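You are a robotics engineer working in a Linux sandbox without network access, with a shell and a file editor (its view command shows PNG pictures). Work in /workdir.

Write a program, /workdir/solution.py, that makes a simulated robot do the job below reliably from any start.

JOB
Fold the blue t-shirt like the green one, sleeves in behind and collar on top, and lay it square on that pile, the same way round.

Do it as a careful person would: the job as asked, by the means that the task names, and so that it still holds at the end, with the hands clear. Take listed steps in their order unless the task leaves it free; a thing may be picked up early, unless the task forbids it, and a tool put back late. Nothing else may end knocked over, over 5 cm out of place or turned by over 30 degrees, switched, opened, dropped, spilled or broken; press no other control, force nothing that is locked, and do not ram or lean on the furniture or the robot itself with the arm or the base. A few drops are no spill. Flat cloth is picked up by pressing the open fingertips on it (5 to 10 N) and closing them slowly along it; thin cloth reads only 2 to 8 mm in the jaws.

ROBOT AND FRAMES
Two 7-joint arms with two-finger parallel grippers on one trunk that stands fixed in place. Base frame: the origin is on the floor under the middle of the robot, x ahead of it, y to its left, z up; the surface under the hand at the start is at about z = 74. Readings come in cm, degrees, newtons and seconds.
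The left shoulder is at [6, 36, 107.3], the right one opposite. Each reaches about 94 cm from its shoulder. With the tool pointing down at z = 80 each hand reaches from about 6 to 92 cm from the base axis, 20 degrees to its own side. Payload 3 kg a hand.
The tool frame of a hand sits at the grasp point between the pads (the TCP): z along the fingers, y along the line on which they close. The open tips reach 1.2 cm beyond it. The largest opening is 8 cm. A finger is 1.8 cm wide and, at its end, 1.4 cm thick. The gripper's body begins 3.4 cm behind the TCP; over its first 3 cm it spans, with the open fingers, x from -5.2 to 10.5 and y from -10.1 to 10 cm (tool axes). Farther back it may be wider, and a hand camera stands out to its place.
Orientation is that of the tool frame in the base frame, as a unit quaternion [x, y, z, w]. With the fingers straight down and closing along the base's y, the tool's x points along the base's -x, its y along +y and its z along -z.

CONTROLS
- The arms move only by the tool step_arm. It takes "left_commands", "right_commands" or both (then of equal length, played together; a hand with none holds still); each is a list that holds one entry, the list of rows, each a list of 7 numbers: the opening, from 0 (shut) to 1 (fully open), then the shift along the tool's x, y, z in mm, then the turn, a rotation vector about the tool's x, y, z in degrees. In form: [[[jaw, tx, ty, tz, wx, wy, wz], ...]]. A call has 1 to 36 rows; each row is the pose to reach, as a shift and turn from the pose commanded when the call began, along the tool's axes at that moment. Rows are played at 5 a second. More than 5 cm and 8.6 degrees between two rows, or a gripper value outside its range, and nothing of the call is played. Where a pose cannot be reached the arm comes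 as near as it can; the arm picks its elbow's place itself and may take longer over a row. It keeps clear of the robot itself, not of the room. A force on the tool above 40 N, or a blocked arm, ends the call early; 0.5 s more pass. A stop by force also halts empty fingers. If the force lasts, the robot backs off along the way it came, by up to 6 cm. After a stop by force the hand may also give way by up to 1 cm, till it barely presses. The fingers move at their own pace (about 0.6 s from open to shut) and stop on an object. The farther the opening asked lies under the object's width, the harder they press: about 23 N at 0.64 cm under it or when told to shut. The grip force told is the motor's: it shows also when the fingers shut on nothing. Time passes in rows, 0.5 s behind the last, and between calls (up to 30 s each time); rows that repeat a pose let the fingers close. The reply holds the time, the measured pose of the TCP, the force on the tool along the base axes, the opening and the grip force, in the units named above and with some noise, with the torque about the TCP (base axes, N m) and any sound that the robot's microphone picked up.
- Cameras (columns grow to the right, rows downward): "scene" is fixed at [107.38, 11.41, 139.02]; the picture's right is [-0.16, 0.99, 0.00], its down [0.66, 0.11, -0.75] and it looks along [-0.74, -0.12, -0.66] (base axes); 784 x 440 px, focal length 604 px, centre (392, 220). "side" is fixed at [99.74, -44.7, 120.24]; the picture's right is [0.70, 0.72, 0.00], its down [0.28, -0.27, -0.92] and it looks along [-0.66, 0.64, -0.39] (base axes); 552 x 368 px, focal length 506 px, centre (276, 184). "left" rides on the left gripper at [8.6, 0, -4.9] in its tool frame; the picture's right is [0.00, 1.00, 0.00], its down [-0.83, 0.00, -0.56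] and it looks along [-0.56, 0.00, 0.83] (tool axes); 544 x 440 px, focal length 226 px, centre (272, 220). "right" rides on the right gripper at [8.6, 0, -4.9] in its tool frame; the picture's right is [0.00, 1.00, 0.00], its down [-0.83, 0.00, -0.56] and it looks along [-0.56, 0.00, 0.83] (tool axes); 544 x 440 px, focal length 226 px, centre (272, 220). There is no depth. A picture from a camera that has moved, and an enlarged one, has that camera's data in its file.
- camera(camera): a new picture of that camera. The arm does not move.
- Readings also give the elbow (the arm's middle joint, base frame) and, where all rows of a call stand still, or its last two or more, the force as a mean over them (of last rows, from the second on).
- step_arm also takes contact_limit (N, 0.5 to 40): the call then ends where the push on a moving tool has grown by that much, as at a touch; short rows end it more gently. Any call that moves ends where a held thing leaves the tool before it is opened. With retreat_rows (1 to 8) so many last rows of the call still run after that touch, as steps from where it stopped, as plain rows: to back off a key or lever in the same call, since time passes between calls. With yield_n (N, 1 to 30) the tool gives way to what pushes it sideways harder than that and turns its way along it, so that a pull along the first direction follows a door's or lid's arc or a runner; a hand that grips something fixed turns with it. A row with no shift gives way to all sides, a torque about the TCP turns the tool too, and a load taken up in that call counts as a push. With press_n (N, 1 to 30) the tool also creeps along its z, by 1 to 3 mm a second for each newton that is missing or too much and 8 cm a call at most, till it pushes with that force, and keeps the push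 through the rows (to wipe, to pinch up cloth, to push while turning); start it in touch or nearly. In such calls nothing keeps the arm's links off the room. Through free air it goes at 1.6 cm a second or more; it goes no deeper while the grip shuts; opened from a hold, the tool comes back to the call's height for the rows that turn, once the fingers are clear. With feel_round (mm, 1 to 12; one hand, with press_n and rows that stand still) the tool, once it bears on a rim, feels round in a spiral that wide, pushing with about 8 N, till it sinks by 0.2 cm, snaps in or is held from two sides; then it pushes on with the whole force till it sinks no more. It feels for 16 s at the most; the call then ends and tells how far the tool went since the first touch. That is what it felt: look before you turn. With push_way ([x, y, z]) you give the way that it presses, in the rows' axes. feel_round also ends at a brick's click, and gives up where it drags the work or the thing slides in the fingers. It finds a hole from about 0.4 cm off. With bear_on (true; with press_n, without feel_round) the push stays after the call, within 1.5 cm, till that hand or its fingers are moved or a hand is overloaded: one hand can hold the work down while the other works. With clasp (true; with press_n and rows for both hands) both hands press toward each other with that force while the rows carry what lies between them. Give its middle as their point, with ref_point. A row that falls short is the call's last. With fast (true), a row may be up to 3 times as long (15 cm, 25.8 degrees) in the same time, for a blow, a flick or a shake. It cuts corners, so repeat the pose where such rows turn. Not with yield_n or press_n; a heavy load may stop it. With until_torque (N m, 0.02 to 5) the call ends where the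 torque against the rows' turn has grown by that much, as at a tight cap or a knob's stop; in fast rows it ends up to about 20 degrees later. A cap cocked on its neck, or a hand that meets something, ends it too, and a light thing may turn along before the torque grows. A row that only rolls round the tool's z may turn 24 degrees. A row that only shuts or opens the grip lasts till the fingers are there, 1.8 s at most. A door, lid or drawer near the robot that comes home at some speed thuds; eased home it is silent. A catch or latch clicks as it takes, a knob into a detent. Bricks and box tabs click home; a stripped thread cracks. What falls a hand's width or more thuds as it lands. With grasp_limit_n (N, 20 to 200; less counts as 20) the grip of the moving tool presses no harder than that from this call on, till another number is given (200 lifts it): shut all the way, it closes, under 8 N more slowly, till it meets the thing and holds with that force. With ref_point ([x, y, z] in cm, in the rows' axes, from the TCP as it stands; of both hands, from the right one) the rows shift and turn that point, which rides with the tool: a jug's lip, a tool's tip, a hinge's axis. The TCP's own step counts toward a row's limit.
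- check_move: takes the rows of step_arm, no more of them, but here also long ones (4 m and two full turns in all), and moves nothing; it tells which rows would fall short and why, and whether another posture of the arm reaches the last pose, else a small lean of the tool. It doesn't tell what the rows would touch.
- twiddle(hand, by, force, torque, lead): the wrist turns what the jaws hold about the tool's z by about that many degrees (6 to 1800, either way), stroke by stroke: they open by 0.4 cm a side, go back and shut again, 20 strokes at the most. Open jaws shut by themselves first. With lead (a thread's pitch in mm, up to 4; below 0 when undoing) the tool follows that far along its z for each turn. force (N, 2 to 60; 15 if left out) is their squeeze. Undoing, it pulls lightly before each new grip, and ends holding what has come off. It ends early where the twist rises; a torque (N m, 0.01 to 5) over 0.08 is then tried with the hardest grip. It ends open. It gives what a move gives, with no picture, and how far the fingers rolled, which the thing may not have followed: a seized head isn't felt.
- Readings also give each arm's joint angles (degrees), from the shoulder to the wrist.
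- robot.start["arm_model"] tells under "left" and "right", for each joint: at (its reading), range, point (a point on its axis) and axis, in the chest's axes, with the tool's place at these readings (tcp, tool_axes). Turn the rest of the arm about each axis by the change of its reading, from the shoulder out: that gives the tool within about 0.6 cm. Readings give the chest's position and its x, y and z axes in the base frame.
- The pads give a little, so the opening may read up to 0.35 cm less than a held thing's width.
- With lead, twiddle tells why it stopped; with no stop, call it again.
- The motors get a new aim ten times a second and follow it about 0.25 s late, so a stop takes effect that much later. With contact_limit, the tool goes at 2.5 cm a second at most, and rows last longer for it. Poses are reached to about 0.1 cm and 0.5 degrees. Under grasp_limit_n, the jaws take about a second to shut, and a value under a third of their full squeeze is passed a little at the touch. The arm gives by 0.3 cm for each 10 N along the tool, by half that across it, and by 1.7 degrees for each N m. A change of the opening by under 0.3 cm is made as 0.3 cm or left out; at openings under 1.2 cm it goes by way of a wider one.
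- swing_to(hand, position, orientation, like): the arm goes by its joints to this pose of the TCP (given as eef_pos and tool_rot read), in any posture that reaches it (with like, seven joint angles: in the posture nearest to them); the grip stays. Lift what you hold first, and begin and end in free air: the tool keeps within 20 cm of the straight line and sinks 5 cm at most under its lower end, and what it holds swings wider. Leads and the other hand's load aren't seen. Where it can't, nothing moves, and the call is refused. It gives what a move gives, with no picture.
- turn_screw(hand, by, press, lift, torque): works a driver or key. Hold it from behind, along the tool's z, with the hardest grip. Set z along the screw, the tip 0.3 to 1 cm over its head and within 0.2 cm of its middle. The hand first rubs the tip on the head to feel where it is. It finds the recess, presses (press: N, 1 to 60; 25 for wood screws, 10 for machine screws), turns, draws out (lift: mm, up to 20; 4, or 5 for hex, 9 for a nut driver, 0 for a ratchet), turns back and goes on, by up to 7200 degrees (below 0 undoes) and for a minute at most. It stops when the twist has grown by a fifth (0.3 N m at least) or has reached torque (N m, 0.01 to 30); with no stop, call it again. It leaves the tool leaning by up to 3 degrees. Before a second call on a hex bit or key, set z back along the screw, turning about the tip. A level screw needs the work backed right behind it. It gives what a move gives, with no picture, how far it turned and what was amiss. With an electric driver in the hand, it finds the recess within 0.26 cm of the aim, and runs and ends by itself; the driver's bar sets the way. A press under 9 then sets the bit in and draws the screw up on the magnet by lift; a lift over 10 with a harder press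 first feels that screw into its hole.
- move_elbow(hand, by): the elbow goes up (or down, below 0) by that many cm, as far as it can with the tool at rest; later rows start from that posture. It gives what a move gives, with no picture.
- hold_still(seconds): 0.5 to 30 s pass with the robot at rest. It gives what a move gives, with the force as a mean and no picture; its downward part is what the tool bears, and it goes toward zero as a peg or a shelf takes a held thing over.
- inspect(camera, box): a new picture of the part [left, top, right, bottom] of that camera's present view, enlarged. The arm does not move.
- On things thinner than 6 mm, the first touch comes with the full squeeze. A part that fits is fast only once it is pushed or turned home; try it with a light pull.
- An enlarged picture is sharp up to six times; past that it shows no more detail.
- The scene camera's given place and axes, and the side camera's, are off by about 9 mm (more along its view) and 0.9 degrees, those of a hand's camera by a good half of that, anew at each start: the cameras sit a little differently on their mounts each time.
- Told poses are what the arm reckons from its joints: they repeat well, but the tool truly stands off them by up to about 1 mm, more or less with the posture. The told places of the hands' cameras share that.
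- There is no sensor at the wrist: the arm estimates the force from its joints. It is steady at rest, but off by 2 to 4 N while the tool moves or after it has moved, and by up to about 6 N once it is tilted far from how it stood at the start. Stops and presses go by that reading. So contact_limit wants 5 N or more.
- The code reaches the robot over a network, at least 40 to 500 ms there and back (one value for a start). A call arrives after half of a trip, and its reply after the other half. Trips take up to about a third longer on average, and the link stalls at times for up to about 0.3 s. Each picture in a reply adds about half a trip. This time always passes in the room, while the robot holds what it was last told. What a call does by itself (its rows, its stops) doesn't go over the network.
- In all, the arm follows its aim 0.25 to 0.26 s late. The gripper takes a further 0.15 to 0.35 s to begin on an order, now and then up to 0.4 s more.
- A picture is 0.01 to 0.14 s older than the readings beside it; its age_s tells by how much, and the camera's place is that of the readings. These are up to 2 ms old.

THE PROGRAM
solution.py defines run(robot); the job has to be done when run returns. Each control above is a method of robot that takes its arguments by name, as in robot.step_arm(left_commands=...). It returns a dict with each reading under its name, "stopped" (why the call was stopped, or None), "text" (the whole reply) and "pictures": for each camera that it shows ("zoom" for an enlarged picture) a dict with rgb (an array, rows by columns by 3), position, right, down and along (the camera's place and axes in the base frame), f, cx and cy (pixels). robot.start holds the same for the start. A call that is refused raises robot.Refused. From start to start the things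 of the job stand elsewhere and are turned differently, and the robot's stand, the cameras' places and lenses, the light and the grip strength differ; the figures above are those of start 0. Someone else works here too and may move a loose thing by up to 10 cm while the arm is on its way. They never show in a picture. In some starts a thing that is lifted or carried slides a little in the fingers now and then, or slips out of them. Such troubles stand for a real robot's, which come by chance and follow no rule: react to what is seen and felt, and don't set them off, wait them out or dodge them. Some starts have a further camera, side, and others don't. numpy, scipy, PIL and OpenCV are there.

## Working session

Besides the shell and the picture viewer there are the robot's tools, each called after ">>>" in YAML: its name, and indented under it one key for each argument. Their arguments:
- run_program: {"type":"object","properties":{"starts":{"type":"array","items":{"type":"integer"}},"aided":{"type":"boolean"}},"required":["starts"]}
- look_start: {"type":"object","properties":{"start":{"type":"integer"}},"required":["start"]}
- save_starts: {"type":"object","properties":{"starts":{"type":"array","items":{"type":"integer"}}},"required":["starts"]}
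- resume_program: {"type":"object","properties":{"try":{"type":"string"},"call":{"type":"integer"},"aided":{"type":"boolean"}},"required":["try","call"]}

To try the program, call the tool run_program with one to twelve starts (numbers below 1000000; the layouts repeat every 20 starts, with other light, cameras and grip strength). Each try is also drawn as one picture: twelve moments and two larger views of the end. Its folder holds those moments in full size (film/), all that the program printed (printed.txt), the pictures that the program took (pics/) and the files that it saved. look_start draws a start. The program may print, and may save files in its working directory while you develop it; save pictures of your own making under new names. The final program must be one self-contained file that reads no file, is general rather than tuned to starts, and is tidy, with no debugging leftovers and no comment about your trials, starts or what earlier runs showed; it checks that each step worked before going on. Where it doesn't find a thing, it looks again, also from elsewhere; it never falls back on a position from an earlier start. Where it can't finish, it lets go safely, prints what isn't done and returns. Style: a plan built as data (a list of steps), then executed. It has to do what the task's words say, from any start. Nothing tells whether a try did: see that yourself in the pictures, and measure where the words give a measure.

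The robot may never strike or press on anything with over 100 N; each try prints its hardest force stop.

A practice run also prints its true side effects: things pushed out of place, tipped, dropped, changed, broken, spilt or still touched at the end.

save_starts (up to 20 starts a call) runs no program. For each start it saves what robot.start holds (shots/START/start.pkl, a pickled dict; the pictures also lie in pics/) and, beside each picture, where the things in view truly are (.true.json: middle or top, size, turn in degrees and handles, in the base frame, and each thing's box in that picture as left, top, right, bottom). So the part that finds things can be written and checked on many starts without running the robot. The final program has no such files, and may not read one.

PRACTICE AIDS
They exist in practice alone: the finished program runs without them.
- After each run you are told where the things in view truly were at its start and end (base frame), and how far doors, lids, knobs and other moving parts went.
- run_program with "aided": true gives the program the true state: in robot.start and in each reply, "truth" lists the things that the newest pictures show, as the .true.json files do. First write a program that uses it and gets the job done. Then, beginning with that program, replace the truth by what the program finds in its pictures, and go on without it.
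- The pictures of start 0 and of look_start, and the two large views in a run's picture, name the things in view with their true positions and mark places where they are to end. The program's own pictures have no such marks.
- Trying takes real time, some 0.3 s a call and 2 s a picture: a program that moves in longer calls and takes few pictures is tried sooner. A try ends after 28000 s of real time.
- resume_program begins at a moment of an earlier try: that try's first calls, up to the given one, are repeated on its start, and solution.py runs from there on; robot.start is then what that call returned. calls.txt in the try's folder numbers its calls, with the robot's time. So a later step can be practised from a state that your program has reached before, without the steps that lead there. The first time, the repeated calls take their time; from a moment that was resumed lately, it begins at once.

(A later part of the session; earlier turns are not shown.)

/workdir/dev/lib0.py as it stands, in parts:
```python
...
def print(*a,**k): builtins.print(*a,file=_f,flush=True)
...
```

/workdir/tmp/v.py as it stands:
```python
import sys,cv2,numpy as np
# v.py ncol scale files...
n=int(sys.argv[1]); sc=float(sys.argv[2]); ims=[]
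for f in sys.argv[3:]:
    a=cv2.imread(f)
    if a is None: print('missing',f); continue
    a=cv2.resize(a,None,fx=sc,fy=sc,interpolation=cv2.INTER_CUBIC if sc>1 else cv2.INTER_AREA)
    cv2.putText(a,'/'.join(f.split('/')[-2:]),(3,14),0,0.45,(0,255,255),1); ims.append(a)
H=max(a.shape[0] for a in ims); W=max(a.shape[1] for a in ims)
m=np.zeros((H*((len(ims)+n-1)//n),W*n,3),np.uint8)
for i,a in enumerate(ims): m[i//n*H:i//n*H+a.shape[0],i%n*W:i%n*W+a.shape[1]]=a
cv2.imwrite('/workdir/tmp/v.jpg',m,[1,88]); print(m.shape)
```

```bash
cd /workdir; d=$(ls -d runs/* | tail -1); cat $d/log.txt | cut -c1-330 | tail -n +9; python3 tmp/v.py 4 0.7 $d/push1.png $d/pushed.png $d/d_scene.png $d/onpile.png $d/t1_scene.png $d/t1_side.png $d/t1.png $d/t-1_scene.png $d/t-1_side.png $d/t-1.png $d/push-1.png $d/final.png
```

```text
[   136s clk  132.2]  l:[50.2,40.0,104.8]F[-1.1,0.7,-0.4]w3.18q[-113,42,115,137,-40,69,-34] r:[57.0,-28.1,112.0]F[0.2,0.0,-1.5]w7.97q[-5,-1,13,111,2,80,8] 
   truth ([[73.1, 34.4, 74.2], [71.3, 3.7, 74.3], [61.2, 1.4, 74.1], [63.2, 34.4, 74.1]], [74.2, 17.2, 75.2], 0.49)
PILE home [([67.4, -37.0, 77.1], -96.0), ([68.4, -37.3, 75.0], -99.0)]
push ru 2.2894237879585067 ang 14.186328021072335
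[   144s clk  138.2] swing l:[50.2,40.0,104.8]F[0.7,0.8,1.0]w3.18q[-113,42,115,137,-40,69,-34] r:[68.3,-50.7,92.0]F[-1.9,1.0,1.3]w7.97q[-78,79,86,99,-63,78,-67] 
[   146s clk  139.9] down l:[50.1,40.0,104.8]F[-0.2,-0.7,-0.4]w3.18q[-113,42,115,137,-40,69,-34] r:[68.3,-50.9,76.0]F[-0.2,1.6,1.8]w7.97q[-73,83,69,96,-67,61,-71] 
[   156s clk  146.3] push l:[50.2,40.0,104.8]F[-0.3,-0.8,-0.3]w3.18q[-113,42,115,137,-40,69,-34] r:[65.4,-25.0,76.0]F[2.0,3.0,1.3]w7.97q[-58,80,67,110,-77,50,-38] 
[   159s clk  148.8] up l:[50.2,40.0,104.8]F[0.1,0.0,-0.6]w3.18q[-113,42,115,137,-40,69,-34] r:[64.7,-29.0,91.9]F[-2.1,-0.7,1.5]w7.97q[-69,71,84,116,-64,62,-42] 
[   162s clk  152.1] swing l:[50.1,40.0,104.8]F[-0.6,0.1,-0.5]w3.18q[-113,42,115,137,-40,70,-34] r:[57.0,-12.0,112.0]F[-0.2,-0.1,0.4]w7.97q[6,7,19,101,2,81,25] 
[   163s clk  153.2]  l:[50.2,40.0,104.8]F[-0.5,0.1,-0.6]w3.18q[-113,42,115,137,-40,69,-34] r:[57.0,-12.0,112.0]F[0.0,0.0,0.4]w7.97q[6,7,19,101,2,81,24] 
   truth ([[73.1, 34.4, 74.2], [71.3, 3.7, 74.3], [61.2, 1.4, 74.1], [63.2, 34.4, 74.1]], [74.2, 17.2, 75.2], 0.49)
PILE work [([68.7, -15.2, 77.1], -96.0), ([69.6, -15.5, 75.0], -96.0)]
[   169s clk  157.3] swing l:[50.1,40.0,104.8]F[-0.1,0.6,-0.8]w3.18q[-113,42,115,137,-40,70,-34] r:[56.0,3.0,95.0]F[-0.6,4.0,1.1]w7.97q[46,18,-7,117,-13,34,50] 
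[   173s clk  161.8] swing l:[56.0,31.0,95.0]F[-1.2,-0.2,-1.4]w3.18q[-17,-2,23,146,-3,20,9] r:[56.0,3.0,95.0]F[-1.7,0.5,0.6]w7.97q[46,18,-7,117,-13,34,49] 
[   178s clk  163.8] hover l:[56.0,30.4,76.0]F[-0.5,0.0,-0.8]w4.39q[7,30,-7,139,-38,-6,40] r:[56.0,3.6,75.9]F[-1.8,2.8,0.3]w4.37q[47,42,-9,113,-15,15,55] 
[   245s clk  171.7] pinch l:[56.2,30.3,75.8]F[0.0,-3.4,8.3]w0.77q[7,31,-7,139,-38,-6,39] r:[56.2,3.8,75.7]F[-2.3,5.6,6.8]w0.59q[47,42,-9,112,-15,15,56] 
[   312s clk  177.7] lift l:[80.5,-1.4,106.3]F[-0.8,-6.8,-0.3]w0.73q[21,62,23,28,-26,78,27] r:[78.5,-29.4,106.6]F[-0.4,8.2,-0.2]w0.46q[14,25,-9,89,1,52,11]  left hand out of reach, approached as far as the arm can: row 24 (row 24: the arm is stretched; short by 1.9 cm and 0.0 degrees)
[   389s clk  184.8] lay l:[60.4,-0.5,92.0]F[0.5,-1.1,-0.9]w3.18q[22,24,13,113,-24,32,46] r:[57.5,-27.6,91.7]F[-3.5,0.3,-1.4]w3.15q[27,6,-18,142,-9,18,23] 
[   392s clk  187.5] away l:[50.0,35.2,105.2]F[-0.6,-0.9,-0.5]w3.18q[-4,-17,5,140,2,57,-60] r:[57.6,-27.6,91.8]F[-2.4,2.5,-0.9]w3.15q[27,6,-18,142,-9,18,23] 
[   395s clk  190.1] swing l:[50.0,35.2,105.2]F[0.0,-1.0,-0.4]w3.18q[-4,-17,5,140,2,57,-60] r:[57.0,-14.0,112.0]F[-1.6,1.3,0.9]w3.15q[9,5,13,103,2,81,22] 
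[   398s clk  192.0]  l:[50.0,35.2,105.2]F[0.1,-0.8,-0.3]w3.18q[-4,-17,5,140,2,57,-60] r:[57.0,-14.0,112.0]F[-1.5,1.5,0.9]w8.01q[9,6,13,103,3,81,22] 
   truth ([[79.4, -1.2, 74.3], [76.1, -29.0, 74.2], [63.3, -29.7, 74.1], [66.8, 1.2, 74.1]], [75.0, -15.4, 78.7], 0.48)
PILE after D [([68.7, -15.2, 77.1], -96.0), None]
PILE work2 [([68.7, -15.2, 77.1], -96.0), None]
[   410s clk  198.4] swing l:[46.0,14.0,100.0]F[-0.5,0.0,-0.3]w3.18q[41,-17,-14,155,-36,21,53] r:[57.0,-14.0,112.0]F[-1.4,1.4,1.0]w8.01q[9,6,13,103,3,81,22] 
[   418s clk  203.1] swing l:[46.0,14.0,100.0]F[-1.4,-1.2,-1.9]w3.18q[41,-17,-14,155,-36,21,53] r:[72.0,-30.0,100.0]F[-2.2,2.4,0.5]w8.01q[-51,56,78,93,-56,79,-135] 
[   423s clk  206.0]  l:[46.0,14.0,100.0]F[-1.0,-0.9,-0.6]w3.18q[41,-17,-14,155,-36,21,53] r:[76.6,-8.3,90.4]F[-2.9,1.7,-0.8]w8.01q[-14,70,66,65,-61,78,-130] 
every row is in reach
[   428s clk  208.5]  l:[58.0,-6.2,90.1]F[0.3,-0.3,-0.3]w3.18q[44,27,-6,114,-32,22,62] r:[76.5,-8.2,90.4]F[-2.2,1.4,1.7]w8.01q[-14,70,66,65,-60,78,-130] 
[   450s clk  210.8] hover l:[60.0,-6.4,80.1]F[-0.9,-0.8,1.6]w4.78q[46,42,-10,107,-35,13,67] r:[76.5,-8.1,80.3]F[-1.9,-0.6,1.6]w4.79q[-12,78,62,64,-65,71,-129] 
[   541s clk  215.2] pinch l:[60.4,-6.4,80.0]F[-2.0,2.2,8.5]w0.36q[46,42,-9,106,-35,13,67] r:[76.6,-8.1,79.7]F[-1.8,-1.9,8.2]w0.00q[-12,78,61,64,-65,70,-129] 
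[   570s clk  217.8] lift l:[58.9,-14.8,89.8]F[0.8,-2.8,-0.5]w0.34q[48,37,-3,98,-29,29,62] r:[75.8,-16.7,89.8]F[-1.0,1.0,0.0]w0.00q[-27,66,67,78,-61,75,-132] 
[   646s clk  223.3] lay l:[60.0,-6.8,89.8]F[0.5,-0.4,-2.1]w3.25q[43,30,-5,110,-30,22,59] r:[76.3,-8.4,89.6]F[-0.8,0.8,-0.4]w3.20q[-14,69,65,66,-60,77,-130] 
[   650s clk  225.5] away l:[46.1,14.1,99.7]F[-0.3,0.1,-1.7]w3.25q[38,-16,-12,155,-35,21,52] r:[72.0,-30.0,99.6]F[-0.6,1.2,0.2]w3.20q[-50,56,78,93,-55,78,-139] 
[   659s clk  230.4] swing l:[46.2,14.0,99.6]F[-1.1,0.5,-1.4]w3.25q[38,-16,-12,155,-35,21,52] r:[57.0,-14.0,111.9]F[-0.6,1.7,-0.7]w3.20q[4,5,19,103,2,81,22] 
[   662s clk  232.2]  l:[46.2,14.0,99.6]F[-1.1,0.4,-1.3]w3.25q[38,-16,-12,155,-35,21,52] r:[57.0,-14.0,111.9]F[-0.7,1.5,-0.7]w7.97q[4,5,19,103,2,81,22] 
   truth ([[68.1, -2.8, 74.2], [75.6, -27.8, 74.3], [62.6, -28.8, 74.1], [55.8, -7.4, 74.1]], [73.3, -13.9, 78.7], 0.37)
[   668s clk  234.7] swing l:[46.0,14.0,100.0]F[-0.6,-0.3,-1.0]w3.25q[41,-17,-14,155,-36,22,53] r:[57.0,-14.0,111.9]F[0.0,1.8,-1.3]w7.97q[4,5,19,103,2,81,22] 
[   676s clk  239.5] swing l:[46.0,14.0,100.0]F[0.3,-0.5,-0.6]w3.25q[41,-17,-14,155,-36,22,53] r:[72.0,-30.0,100.0]F[-1.6,1.0,0.6]w7.97q[-51,56,78,93,-56,79,-135] 
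[   678s clk  241.0]  l:[46.0,14.0,100.0]F[-0.4,-0.1,-0.3]w3.25q[41,-17,-14,155,-36,22,53] r:[74.7,-23.7,90.2]F[-2.6,1.1,1.6]w7.97q[-38,64,69,86,-62,73,-134] 
every row is in reach
[   686s clk  244.8]  l:[56.5,-21.7,90.4]F[-2.0,-1.4,-1.6]w3.25q[51,42,0,86,-30,37,67] r:[74.7,-23.6,90.1]F[-2.8,0.9,-1.8]w7.97q[-38,64,69,86,-62,73,-134] 
[   710s clk  247.1] hover l:[58.6,-22.0,80.2]F[0.3,-0.6,0.2]w4.85q[51,56,-2,78,-31,31,69] r:[74.8,-23.7,80.0]F[-1.9,1.8,-0.4]w4.78q[-34,72,62,85,-68,66,-133] 
[   836s clk  254.8] pinch l:[58.9,-22.2,80.0]F[-0.3,-0.2,8.4]w0.71q[51,56,-2,77,-31,30,68] r:[74.9,-23.7,79.6]F[-0.3,1.7,7.6]w0.48q[-34,72,62,85,-68,65,-133] 
[   876s clk  256.9] lift l:[59.1,-13.4,89.6]F[0.7,-0.4,-0.6]w0.44q[46,36,-2,99,-31,29,63] r:[76.0,-15.2,89.7]F[-2.1,1.3,-0.6]w0.26q[-24,67,67,76,-61,76,-131] 
[   931s clk  262.4] lay l:[58.5,-21.6,89.5]F[-0.3,-1.2,-0.3]w3.25q[50,45,-1,82,-28,38,64] r:[74.7,-23.2,89.6]F[1.1,-0.4,0.0]w3.16q[-36,64,68,86,-61,73,-134] 
[   935s clk  265.3] away l:[46.0,13.9,99.7]F[0.0,-0.7,-1.4]w3.25q[39,-16,-11,155,-36,21,53] r:[72.0,-29.9,99.6]F[-0.8,0.9,0.4]w3.16q[-50,55,77,93,-55,78,-139] 
[   941s clk  270.3] swing l:[46.0,13.9,99.7]F[-0.4,-0.2,-1.3]w3.25q[39,-16,-11,155,-36,22,53] r:[57.0,-14.0,112.0]F[-1.3,1.4,0.9]w3.16q[2,6,21,103,2,81,23] 
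[   943s clk  272.1]  l:[46.0,13.9,99.7]F[-0.4,-0.2,-1.5]w3.25q[39,-16,-11,155,-36,22,53] r:[57.0,-14.0,112.0]F[-1.2,1.5,0.9]w8.01q[2,6,21,103,2,81,23] 
   truth ([[68.6, -3.7, 74.2], [75.8, -21.2, 78.3], [63.9, -22.3, 79.0], [55.8, -7.4, 74.1]], [73.2, -15.9, 78.8], 0.28)
PILE after E [([68.9, -15.3, 77.1], -94.0), ([69.8, -15.5, 75.0], -95.0)]
[   952s clk  277.0] swing l:[45.0,35.0,105.0]F[0.3,-1.2,0.6]w3.25q[-1,-26,2,149,1,58,-30] r:[57.0,-14.0,112.0]F[-3.8,0.9,-0.6]w8.01q[2,6,21,103,2,81,23] 
push ru -0.06978174785462278 ang 1.04575228447885
[   956s clk  279.8] swing l:[45.0,35.0,105.0]F[-0.5,-0.5,1.0]w3.25q[-1,-26,2,149,1,58,-30] r:[69.8,-1.4,92.0]F[-3.2,0.1,0.0]w8.01q[42,63,-14,44,-13,95,-52] 
[   958s clk  281.6] down l:[45.0,35.0,105.0]F[-0.9,-0.8,0.1]w3.25q[-1,-26,2,149,1,58,-30] r:[69.8,-1.4,76.4]F[-2.1,0.9,0.5]w8.01q[40,79,-12,37,-13,86,-48] 
[   978s clk  284.1] push l:[45.0,35.0,105.0]F[-1.9,-0.2,0.4]w3.25q[-1,-26,2,149,1,58,-30] r:[69.4,-11.2,76.9]F[-2.5,2.4,0.8]w7.99q[39,60,-16,73,-14,68,-49] stopped in row 9 (right hand): the force on the tool passed its limit at 40 N (the readings are from after the stop); the commanded pose is now the measured one
[   994s clk  286.1] up l:[45.0,35.0,105.0]F[-0.4,-0.1,-0.1]w3.25q[-1,-26,2,149,1,58,-29] r:[69.3,-13.1,77.2]F[-1.1,1.4,-0.8]w8.01q[38,57,-16,77,-15,65,-50] stopped in row 2 (right hand): the force on the tool passed its limit at 40 N (the readings are from after the stop); the commanded pose is now the measured one
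[  1013s clk  288.9] swing l:[45.0,35.0,105.0]F[-0.7,-0.7,-0.7]w3.25q[-1,-26,2,149,1,58,-30] r:[57.0,-35.0,112.0]F[-2.3,0.8,0.0]w8.01q[-2,-2,3,112,0,80,1] 
[  1014s clk  290.0]  l:[45.0,35.0,105.0]F[-0.7,-0.7,-0.8]w3.25q[-1,-26,2,149,1,58,-30] r:[57.0,-35.1,112.0]F[-1.8,0.9,0.6]w8.01q[-2,-2,3,112,0,80,1] 
   truth ([[69.1, -12.3, 74.8], [74.4, -31.2, 78.3], [62.4, -31.1, 79.0], [56.0, -14.7, 74.1]], [72.2, -25.6, 78.7], 0.29)
PILE final [([68.2, -24.4, 77.1], -100.0), ([69.2, -23.5, 75.0], -98.0)]
[  1019s clk  290.0] end l:[45.0,35.0,105.0]F[-0.7,-0.7,-0.8]w3.25q[-1,-26,2,149,1,58,-30] r:[57.0,-35.1,112.0]F[-1.8,0.9,0.6]w8.01q[-2,-2,3,112,0,80,1] 
(1008, 2196, 3)
```

View /workdir/tmp/v.jpg

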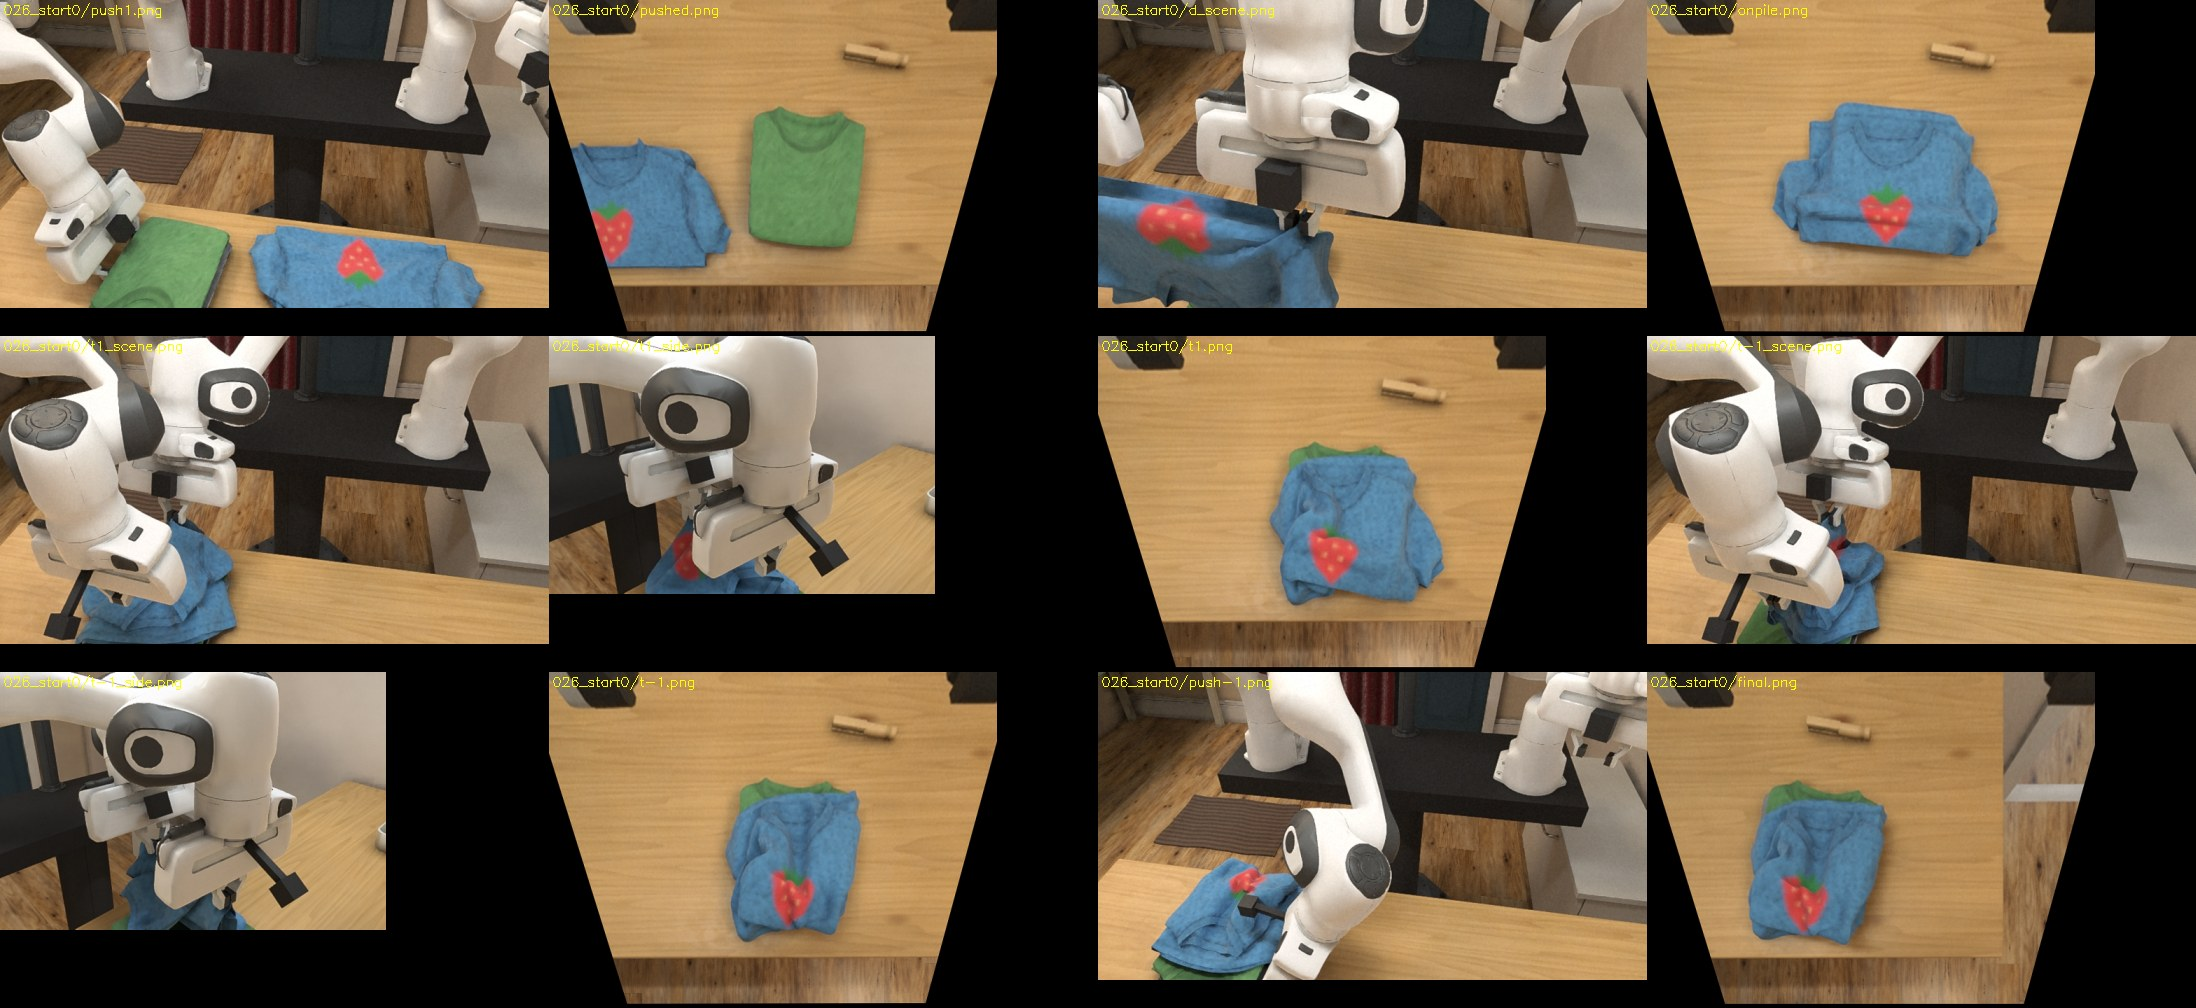

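```bash
cd /workdir; cat dev/e3.py; python3 - <<'EOF'
import pickle,json,glob,numpy as np
from scipy.spatial.transform import Rotation as Rot
for s in range(20):
    st=pickle.load(open(f'shots/{s}/start.pkl','rb'))
    T={}
    for f in glob.glob(f'shots/{s}/pics/*.true.json'):
        for t in json.load(open(f))['things']: T[t['name']]=t
    o=[]
    for h in ('left','right'):
        p=st['pictures'][h]; R=Rot.from_quat(st[h+'_tool_rot'])
        o.append((np.round(R.inv().apply(np.array(p['position'])-st[h+'_eef_pos']),1).tolist(),np.round(R.inv().apply(p['along']),2).tolist(),round(p['f']),p['rgb'].shape[:2]))
    print(s,o[1],o[0][2],{k[:12]:(np.round(v['centre']).astype(int).tolist(),round(v['yaw'])) for k,v in T.items() if 'grey' not in k}, np.round(st['right_eef_pos']).tolist())
EOF
python3 tmp/v.py 5 0.6 $(for i in 0 1 2 3 4 5 6 7 8 9 10 11 12 13 14 15 16 17 18 19; do echo shots/$i/pics/*right.png; done)
```

```text
def run(robot):
    g=Rig(robot)
    g.go(left=[([66,-5,118],ori(-30,50)),([66,10,95],ori(-15,25)),([66,28,79],ori(0,10)),(None,None,1),([55,35,110],ori(0))],right=[([50,-35,110],ori(0,0)),([52,-30,115],),([52,-30,115],),([52,-30,115],),([58,0,118],ori(0,-20))],tag='lay')
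    p=g.pic('right','laid'); t=tr(g)
    oc=np.array(t['own_corners'])[:,:2]; c=np.array(t['centre'])[:2]
    a,b=(oc[0],oc[1]) if oc[0][1]>oc[1][1] else (oc[1],oc[0])
    a=a+2*(c-a)/np.linalg.norm(c-a); b=b+2*(c-b)/np.linalg.norm(c-b)
    pinch(g,left=(a,ori(60,0,0)),right=(b,ori(60,0)) ) if 0 else pinch(g,left=(a,ori(-60,15)),right=(b,ori(60,15)))
    tr(g)
    g.go(left=[([*a,90],),([66,12,125],ori(-60,30))],right=[([*b,90],),([66,-12,125],ori(60,30))],tag='lift')
    g.pic('scene','h1'); tr(g)
    g.log('end')
(1056, 1630, 3)Traceback (most recent call last):
  File "<stdin>", line 12, in <module>
KeyError: 'yaw'
```

View /workdir/tmp/v.jpg

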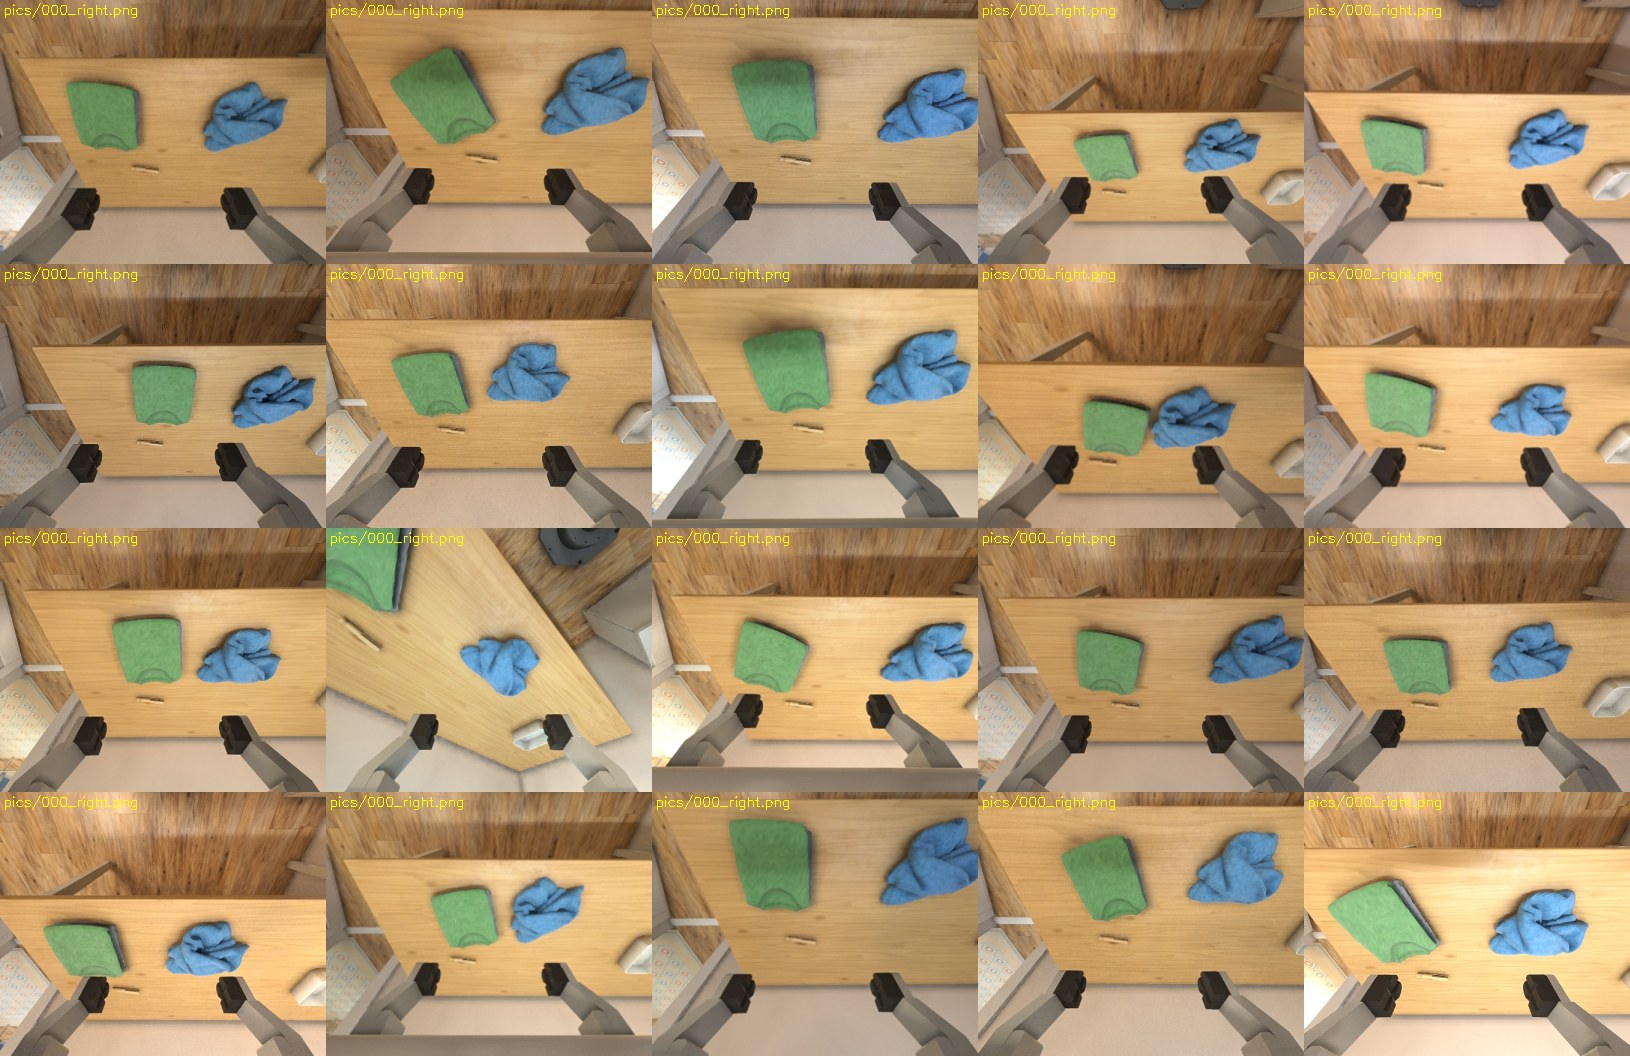

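```bash
cd /workdir; python3 - <<'EOF'
import pickle,json,glob,numpy as np
from scipy.spatial.transform import Rotation as Rot
for s in range(20):
    st=pickle.load(open(f'shots/{s}/start.pkl','rb'))
    T={}
    for f in glob.glob(f'shots/{s}/pics/*.true.json'):
        for t in json.load(open(f))['things']: T[t['name']]=t
    o=[]
    for h in ('left','right'):
        p=st['pictures'][h]; R=Rot.from_quat(st[h+'_tool_rot'])
        o.append((np.round(R.inv().apply(np.array(p['position'])-st[h+'_eef_pos']),1).tolist(),np.round(R.inv().apply(p['along']),2).tolist(),round(p['f']),p['rgb'].shape[:2]))
    print(s,o[1],o[0][2],{k[:12]:(np.round(v['centre']).astype(int).tolist(),round(v.get('yaw',0))) for k,v in T.items() if 'grey' not in k}, np.round(st['right_eef_pos']).tolist(), st['chest position'])
print(st.keys()); print(st['arm_model']['right'])
EOF
cat dev/e2.py; cat dev/e1.py; python3 tmp/v.py 3 1 runs/005*/pre.png runs/005*/h1.png runs/006*/h1.png
```

```text
0 ([8.6, 0.0, -4.9], [-0.56, 0.0, 0.83], 226, (440, 544)) 226 {'blue t-shirt': ([68, 3, 77], 0), 'folded green': ([67, -37, 77], -96)} [56.0, -21.0, 108.0] [-0.0, 0.01, 107.31]
1 ([8.7, 0.0, -4.8], [-0.56, -0.0, 0.83], 226, (440, 544)) 226 {'blue t-shirt': ([68, 0, 77], 0), 'folded green': ([70, -35, 77], -66), 'wooden peg': ([90, -28, 75], -10), 'tub': ([85, 46, 76], -90)} [63.0, -25.0, 103.0] [0.01, -0.01, 107.32]
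2 ([8.6, -0.1, -4.9], [-0.56, -0.0, 0.83], 226, (440, 544)) 226 {'blue t-shirt': ([71, 5, 77], 0), 'folded green': ([70, -35, 77], -87), 'wooden peg': ([90, -32, 75], -10), 'tub': ([85, 40, 76], -90)} [63.0, -26.0, 104.0] [0.01, -0.01, 107.31]
3 ([8.6, 0.0, -4.9], [-0.56, -0.0, 0.83], 226, (440, 544)) 226 {'blue t-shirt': ([69, 1, 77], 0), 'tub': ([90, 36, 76], -90), 'folded green': ([73, -36, 77], -82)} [46.0, -24.0, 106.0] [0.01, -0.01, 107.3]
4 ([8.6, 0.0, -4.9], [-0.56, 0.0, 0.83], 226, (440, 544)) 226 {'blue t-shirt': ([67, 17, 77], 0), 'folded green': ([69, -30, 77], -100)} [48.0, -7.0, 105.0] [-0.01, -0.02, 107.29]
5 ([8.6, -0.0, -4.9], [-0.56, 0.0, 0.83], 226, (440, 544)) 226 {'blue t-shirt': ([68, 17, 77], 0), 'folded green': ([66, -17, 77], -92)} [50.0, -17.0, 106.0] [-0.0, -0.0, 107.29]
6 ([8.6, 0.0, -4.9], [-0.56, -0.0, 0.83], 226, (440, 544)) 226 {'blue t-shirt': ([67, -6, 77], 0), 'folded green': ([70, -34, 77], -83), 'tub': ([85, 40, 76], -90)} [56.0, -18.0, 109.0] [-0.01, -0.0, 107.31]
7 ([8.6, 0.1, -4.9], [-0.56, 0.0, 0.83], 226, (440, 544)) 226 {'blue t-shirt': ([69, -4, 77], 0), 'folded green': ([70, -36, 77], -82), 'wooden peg': ([90, -32, 75], -10)} [62.0, -30.0, 102.0] [0.0, -0.01, 107.31]
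8 ([8.7, -0.0, -4.9], [-0.56, 0.0, 0.83], 226, (440, 544)) 226 {'blue t-shirt': ([68, -9, 77], 0), 'folded green': ([71, -31, 77], -101), 'tub': ([85, 36, 76], -90)} [47.0, -23.0, 100.0] [0.01, -0.0, 107.3]
9 ([8.7, 0.0, -4.9], [-0.56, 0.0, 0.83], 226, (440, 544)) 226 {'blue t-shirt': ([71, -8, 77], 0), 'folded green': ([69, -48, 77], -106), 'tub': ([85, 30, 76], -90)} [51.0, -29.0, 104.0] [0.01, -0.0, 107.32]
10 ([8.6, -0.0, -4.9], [-0.56, -0.0, 0.83], 226, (440, 544)) 226 {'blue t-shirt': ([76, -4, 77], 0), 'folded green': ([73, -31, 77], -86)} [60.0, -27.0, 106.0] [-0.01, 0.01, 107.3]
11 ([8.6, -0.0, -4.9], [-0.56, 0.0, 0.83], 226, (440, 544)) 226 {'blue t-shirt': ([50, -48, 77], 0), 'folded green': ([22, -78, 77], -119)} [35.0, -52.0, 105.0] [-0.02, -0.01, 107.31]
12 ([8.7, 0.0, -4.8], [-0.56, -0.0, 0.83], 226, (440, 544)) 226 {'blue t-shirt': ([68, 12, 77], 0), 'folded green': ([69, -35, 77], -114)} [53.0, -21.0, 104.0] [0.01, -0.03, 107.28]
13 ([8.6, -0.1, -4.9], [-0.56, 0.0, 0.83], 226, (440, 544)) 226 {'blue t-shirt': ([66, 6, 77], 0), 'folded green': ([70, -36, 77], -102)} [54.0, -26.0, 105.0] [0.0, -0.02, 107.32]
14 ([8.6, 0.1, -4.9], [-0.56, -0.0, 0.83], 226, (440, 544)) 226 {'blue t-shirt': ([67, -1, 77], 0), 'folded green': ([71, -35, 77], -91)} [52.0, -20.0, 107.0] [-0.0, -0.01, 107.29]
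15 ([8.6, -0.0, -4.9], [-0.56, -0.0, 0.83], 226, (440, 544)) 226 {'blue t-shirt': ([73, 0, 77], 0), 'folded green': ([73, -34, 77], -90)} [51.0, -12.0, 100.0] [-0.01, 0.01, 107.3]
16 ([8.5, 0.0, -4.9], [-0.56, 0.0, 0.83], 226, (440, 544)) 226 {'blue t-shirt': ([67, -19, 77], 0), 'folded green': ([70, -44, 77], -80)} [53.0, -36.0, 108.0] [-0.0, -0.0, 107.3]
17 ([8.7, 0.1, -4.9], [-0.56, 0.0, 0.83], 226, (440, 544)) 226 {'blue t-shirt': ([66, 18, 77], 0), 'folded green': ([66, -23, 77], -93), 'wooden peg': ([90, -18, 75], -10)} [65.0, -13.0, 109.0] [0.0, -0.02, 107.3]
18 ([8.5, 0.1, -4.9], [-0.56, 0.0, 0.83], 226, (440, 544)) 226 {'blue t-shirt': ([66, -1, 77], 0), 'folded green': ([69, -36, 77], -75), 'wooden peg': ([90, -38, 75], -10)} [64.0, -27.0, 110.0] [0.01, -0.01, 107.31]
19 ([8.7, 0.0, -4.9], [-0.56, -0.0, 0.83], 226, (440, 544)) 226 {'blue t-shirt': ([70, -7, 77], 0), 'folded green': ([69, -45, 77], -69), 'tub': ([85, 36, 76], -90), 'wooden peg': ([90, -38, 75], -10)} [56.0, -26.0, 100.0] [-0.01, 0.0, 107.29]
dict_keys(['stopped', 'text', 'clock', 'left_eef_pos', 'left_tool_rot', 'left_force', 'left_ft_torque', 'left_gripper_width', 'left_gripper_force', 'left_joint angles', 'left_elbow', 'right_eef_pos', 'right_tool_rot', 'right_force', 'right_ft_torque', 'right_gripper_width', 'right_gripper_force', 'right_joint angles', 'right_elbow', 'chest position', 'chest axes', 'pictures', 'arm_model'])
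{'at': [7.28, -0.81, 4.29, 130.41, 0.08, 50.46, 11.53], 'range': [[-164.0, 164.0], [-99.0, 99.0], [-164.0, 164.0], [6.0, 174.0], [-164.0, 164.0], [-33.0, 179.0], [-209.0, 119.0]], 'point': [[6.0, -36.0, 0.0], [6.0, -36.0, 0.0], [5.56, -36.06, 31.6], [13.64, -34.4, 31.71], [47.78, -27.43, 13.59], [47.78, -27.43, 13.59], [56.39, -25.67, 2.88]], 'axis': [[0.0, 0.0, 1.0], [-0.1267, 0.9919, 0.0], [-0.014, -0.0018, 0.9999], [-0.2006, 0.9797, -0.0011], [0.7549, 0.1539, -0.6375], [-0.1998, 0.9798, 0.0], [-0.001, -0.0002, -1.0]], 'slides': [False, False, False, False, False, False, False], 'tcp': [56.38, -25.67, -7.12], 'tool_axes': [[-1.0, 0.0002, 0.001], [0.0002, 1.0, -0.0002], [-0.001, -0.0002, -1.0]]}
def tr(g):
    t=blue(g.last); print('   truth', t and (t['own_corners'], t['neck'], t['lies_open'])); return t
def run(robot):
    g=Rig(robot)
    t=tr(g)
    oc=np.array(t['own_corners']); k=int(np.argmin(oc[:,2])); c=oc[k]+[0,0,2.0]
    R=ori(-45,90); a=R.apply([0,0,1])
    g.go(left=[(c-a*15,R,1.0)],tag='pre')
    g.pic('left','pre')
    g.go(left=[(c+a*0.8,R,1.0),(None,None,0),(None,None,0),(None,None,0)],tag='grasp')
    tr(g)
    g.go(right=[(None,None,1.0),(None,None,1.0),(None,None,1.0),([55,-25,128],None)],tag='release')
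    tr(g)
    g.go(left=[([64,8,140],ori(-30,75))],right=[([50,-35,110],ori(50,50))],tag='lift')
    tr(g)
    g.pic('right','hang'); g.pic('scene','hang_scene')
    tr(g)
    g.log('end')
def run(robot):
    g=Rig(robot)
    print(type(robot.start.get('truth')), robot.start.get('truth'))
    g.go(left=([50,30,120],ori(0,-10)), right=([62,-20,115],ori(0,-25)), tag='up')
    print(g.last.keys(), list(g.last['pictures'])); print(g.last['text'])
    t=time.time(); p=g.pic('right','a'); print('pic',time.time()-t)
    t=time.time(); p2=g.pic('right','b',[0,0,544,440]); print('pic',time.time()-t,p2['rgb'].shape,p2['f'])
    for nm,c in (('pile',[67.4,-37,78]),('heap',[68.2,2.8,76])):
        u,v=project(p,c)
        p2=g.pic('right',nm,[int(u-90),int(v-90),int(u+90),int(v+90)]); print(p2['rgb'].shape,p2['f'])
    g.go(right=([68,1,86],ori(0),0.7), left=([45,40,110],ori(0)),tag='over')
    g.go(right=([68,1,74.5],ori(0),0.7),contact_limit=6,tag='down')
    g.go(right=[(None,None,0.0)]*3,tag='close')
    p=g.pose('right')[0]
    g.go(right=[(p+[0,0,20],None),([66,-5,135],None)],tag='lift')
    print(g.last['text'])
    g.go(left=([55,40,105],ori(-70,50)),tag='look')
    g.pic('left','hang'); g.pic('scene','hang_scene'); g.pic('side','hang_side');g.pic('right','hang_r')
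    g.log('end')
(440, 2352, 3)
```

View /workdir/tmp/v.jpg

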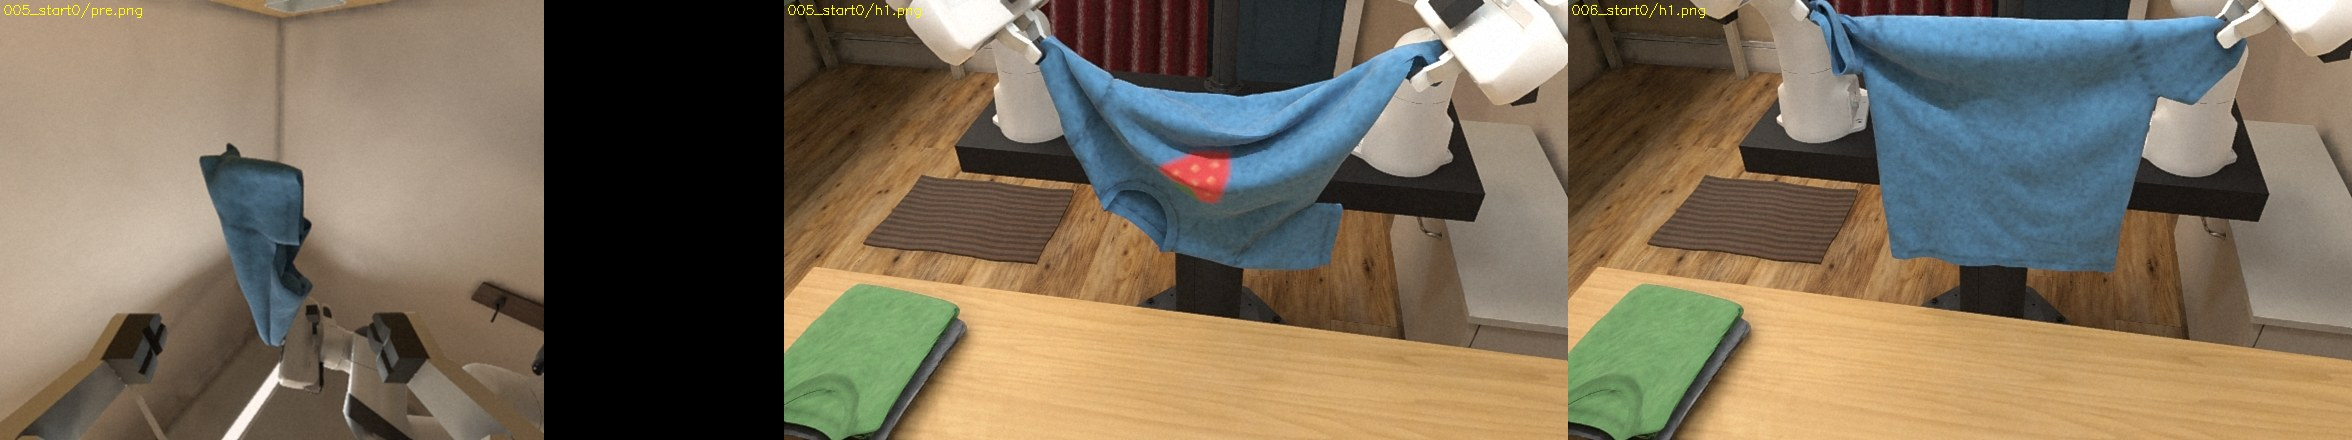

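```bash
cd /workdir; cat > tmp/cal.py <<'EOF'
import pickle,json,glob,numpy as np,cv2
from scipy import ndimage as ndi
def pads(rgb):
    v=cv2.GaussianBlur(rgb.astype(np.float32).max(2),(0,0),0.8)
    out=[]
    for side,(u0,u1) in enumerate(((70,240),(304,474))):
        w=v[250:400,u0:u1]
        sm=cv2.blur(w,(21,21)); r,c=np.unravel_index(sm.argmin(),sm.shape)
        thr=(sm[r,c]+np.percentile(w,75))/2
        big=cv2.resize(w,None,fx=4,fy=4,interpolation=cv2.INTER_CUBIC)
        lab,_=ndi.label(big<thr); m=lab==lab[r*4,c*4]
        rr,cc=np.nonzero(m); top=rr.min(); k=rr<top+4*45
        inner=cc[k].max()+1 if side==0 else cc[k].min()
        out.append((u0+inner/4,250+top/4))
    return np.array(out)
if __name__=='__main__':
    A=[];ims=[]
    for s in range(20):
        st=pickle.load(open(f'shots/{s}/start.pkl','rb'))
        for h in ('left','right'):
            p=st['pictures'][h]; q=pads(p['rgb']); A.append(q.ravel()); print(s,h,q.ravel(),st[h+'_gripper_width'])
            im=p['rgb'][:,:,::-1].copy()
            for u,v in q: cv2.drawMarker(im,(int(u),int(v)),(0,0,255),cv2.MARKER_CROSS,30)
            ims.append(im[250:400,70:474])
    A=np.array(A); print(A.mean(0),np.median(A,0),A.std(0))
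    cv2.imwrite('tmp/v.jpg',np.vstack([np.hstack(ims[i:i+5]) for i in range(0,40,5)]))
EOF
python3 tmp/cal.py
```

```text
0 left [196.25 283.25 361.5  282.  ] 8.01
0 right [166.75 313.25 367.75 312.5 ] 8.01
1 left [162.25 316.75 362.25 316.25] 8.0
1 right [180.75 280.25 363.25 281.  ] 8.0
2 left [184.5  300.25 361.75 300.75] 8.0
2 right [175.5  303.25 361.25 304.  ] 8.0
3 left [176.75 298.5  370.   302.25] 7.99
3 right [188.25 295.25 371.5  293.5 ] 7.99
4 left [178.75 282.25 342.25 281.  ] 8.0
4 right [178.75 306.25 363.   306.75] 8.0
5 left [170.   289.25 356.25 289.  ] 8.01
5 right [170.25 293.5  358.   298.  ] 8.01
6 left [171.75 302.25 370.75 301.25] 8.0
6 right [164.25 304.5  360.25 303.25] 8.0
7 left [180.25 284.   344.5  283.75] 8.01
7 right [184.5  293.25 355.5  292.5 ] 8.01
8 left [183.5  308.75 382.   310.  ] 8.01
8 right [168.   302.5  357.75 303.25] 8.01
9 left [189.5  287.   369.75 288.25] 8.01
9 right [169.5  306.5  360.75 305.75] 8.01
10 left [200.5  289.25 372.25 288.25] 7.99
10 right [178.   314.   365.25 312.5 ] 7.99
11 left [165.25 301.5  364.25 303.5 ] 8.0
11 right [187.5  310.   310.75 310.5 ] 8.0
12 left [177.5  278.25 325.5  272.5 ] 8.0
12 right [184.75 276.5  357.25 277.5 ] 8.0
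13 left [174.5  281.75 320.5  280.25] 7.99
13 right [189.5  312.25 373.5  311.75] 7.99
14 left [162.75 312.25 366.5  313.5 ] 8.0
14 right [168.75 302.75 355.25 299.75] 8.0
15 left [199.25 292.   370.5  293.25] 8.0
15 right [182.25 306.75 360.5  307.5 ] 8.0
16 left [177.25 284.75 354.25 283.75] 7.99
16 right [191.  284.5 359.5 284.5] 7.99
17 left [185.   279.25 351.5  279.5 ] 7.99
17 right [173.   303.   362.75 301.  ] 7.99
18 left [180.75 290.5  354.75 290.75] 8.0
18 right [181.   297.25 365.25 298.5 ] 8.0
19 left [181.75 289.   358.75 289.5 ] 8.01
19 right [162.75 304.5  365.25 304.25] 8.01
[178.575   296.51875 358.85    296.4375 ] [178.75  297.875 361.375 299.125] [ 9.7933651  11.34809834 13.69224233 11.66240622]
```

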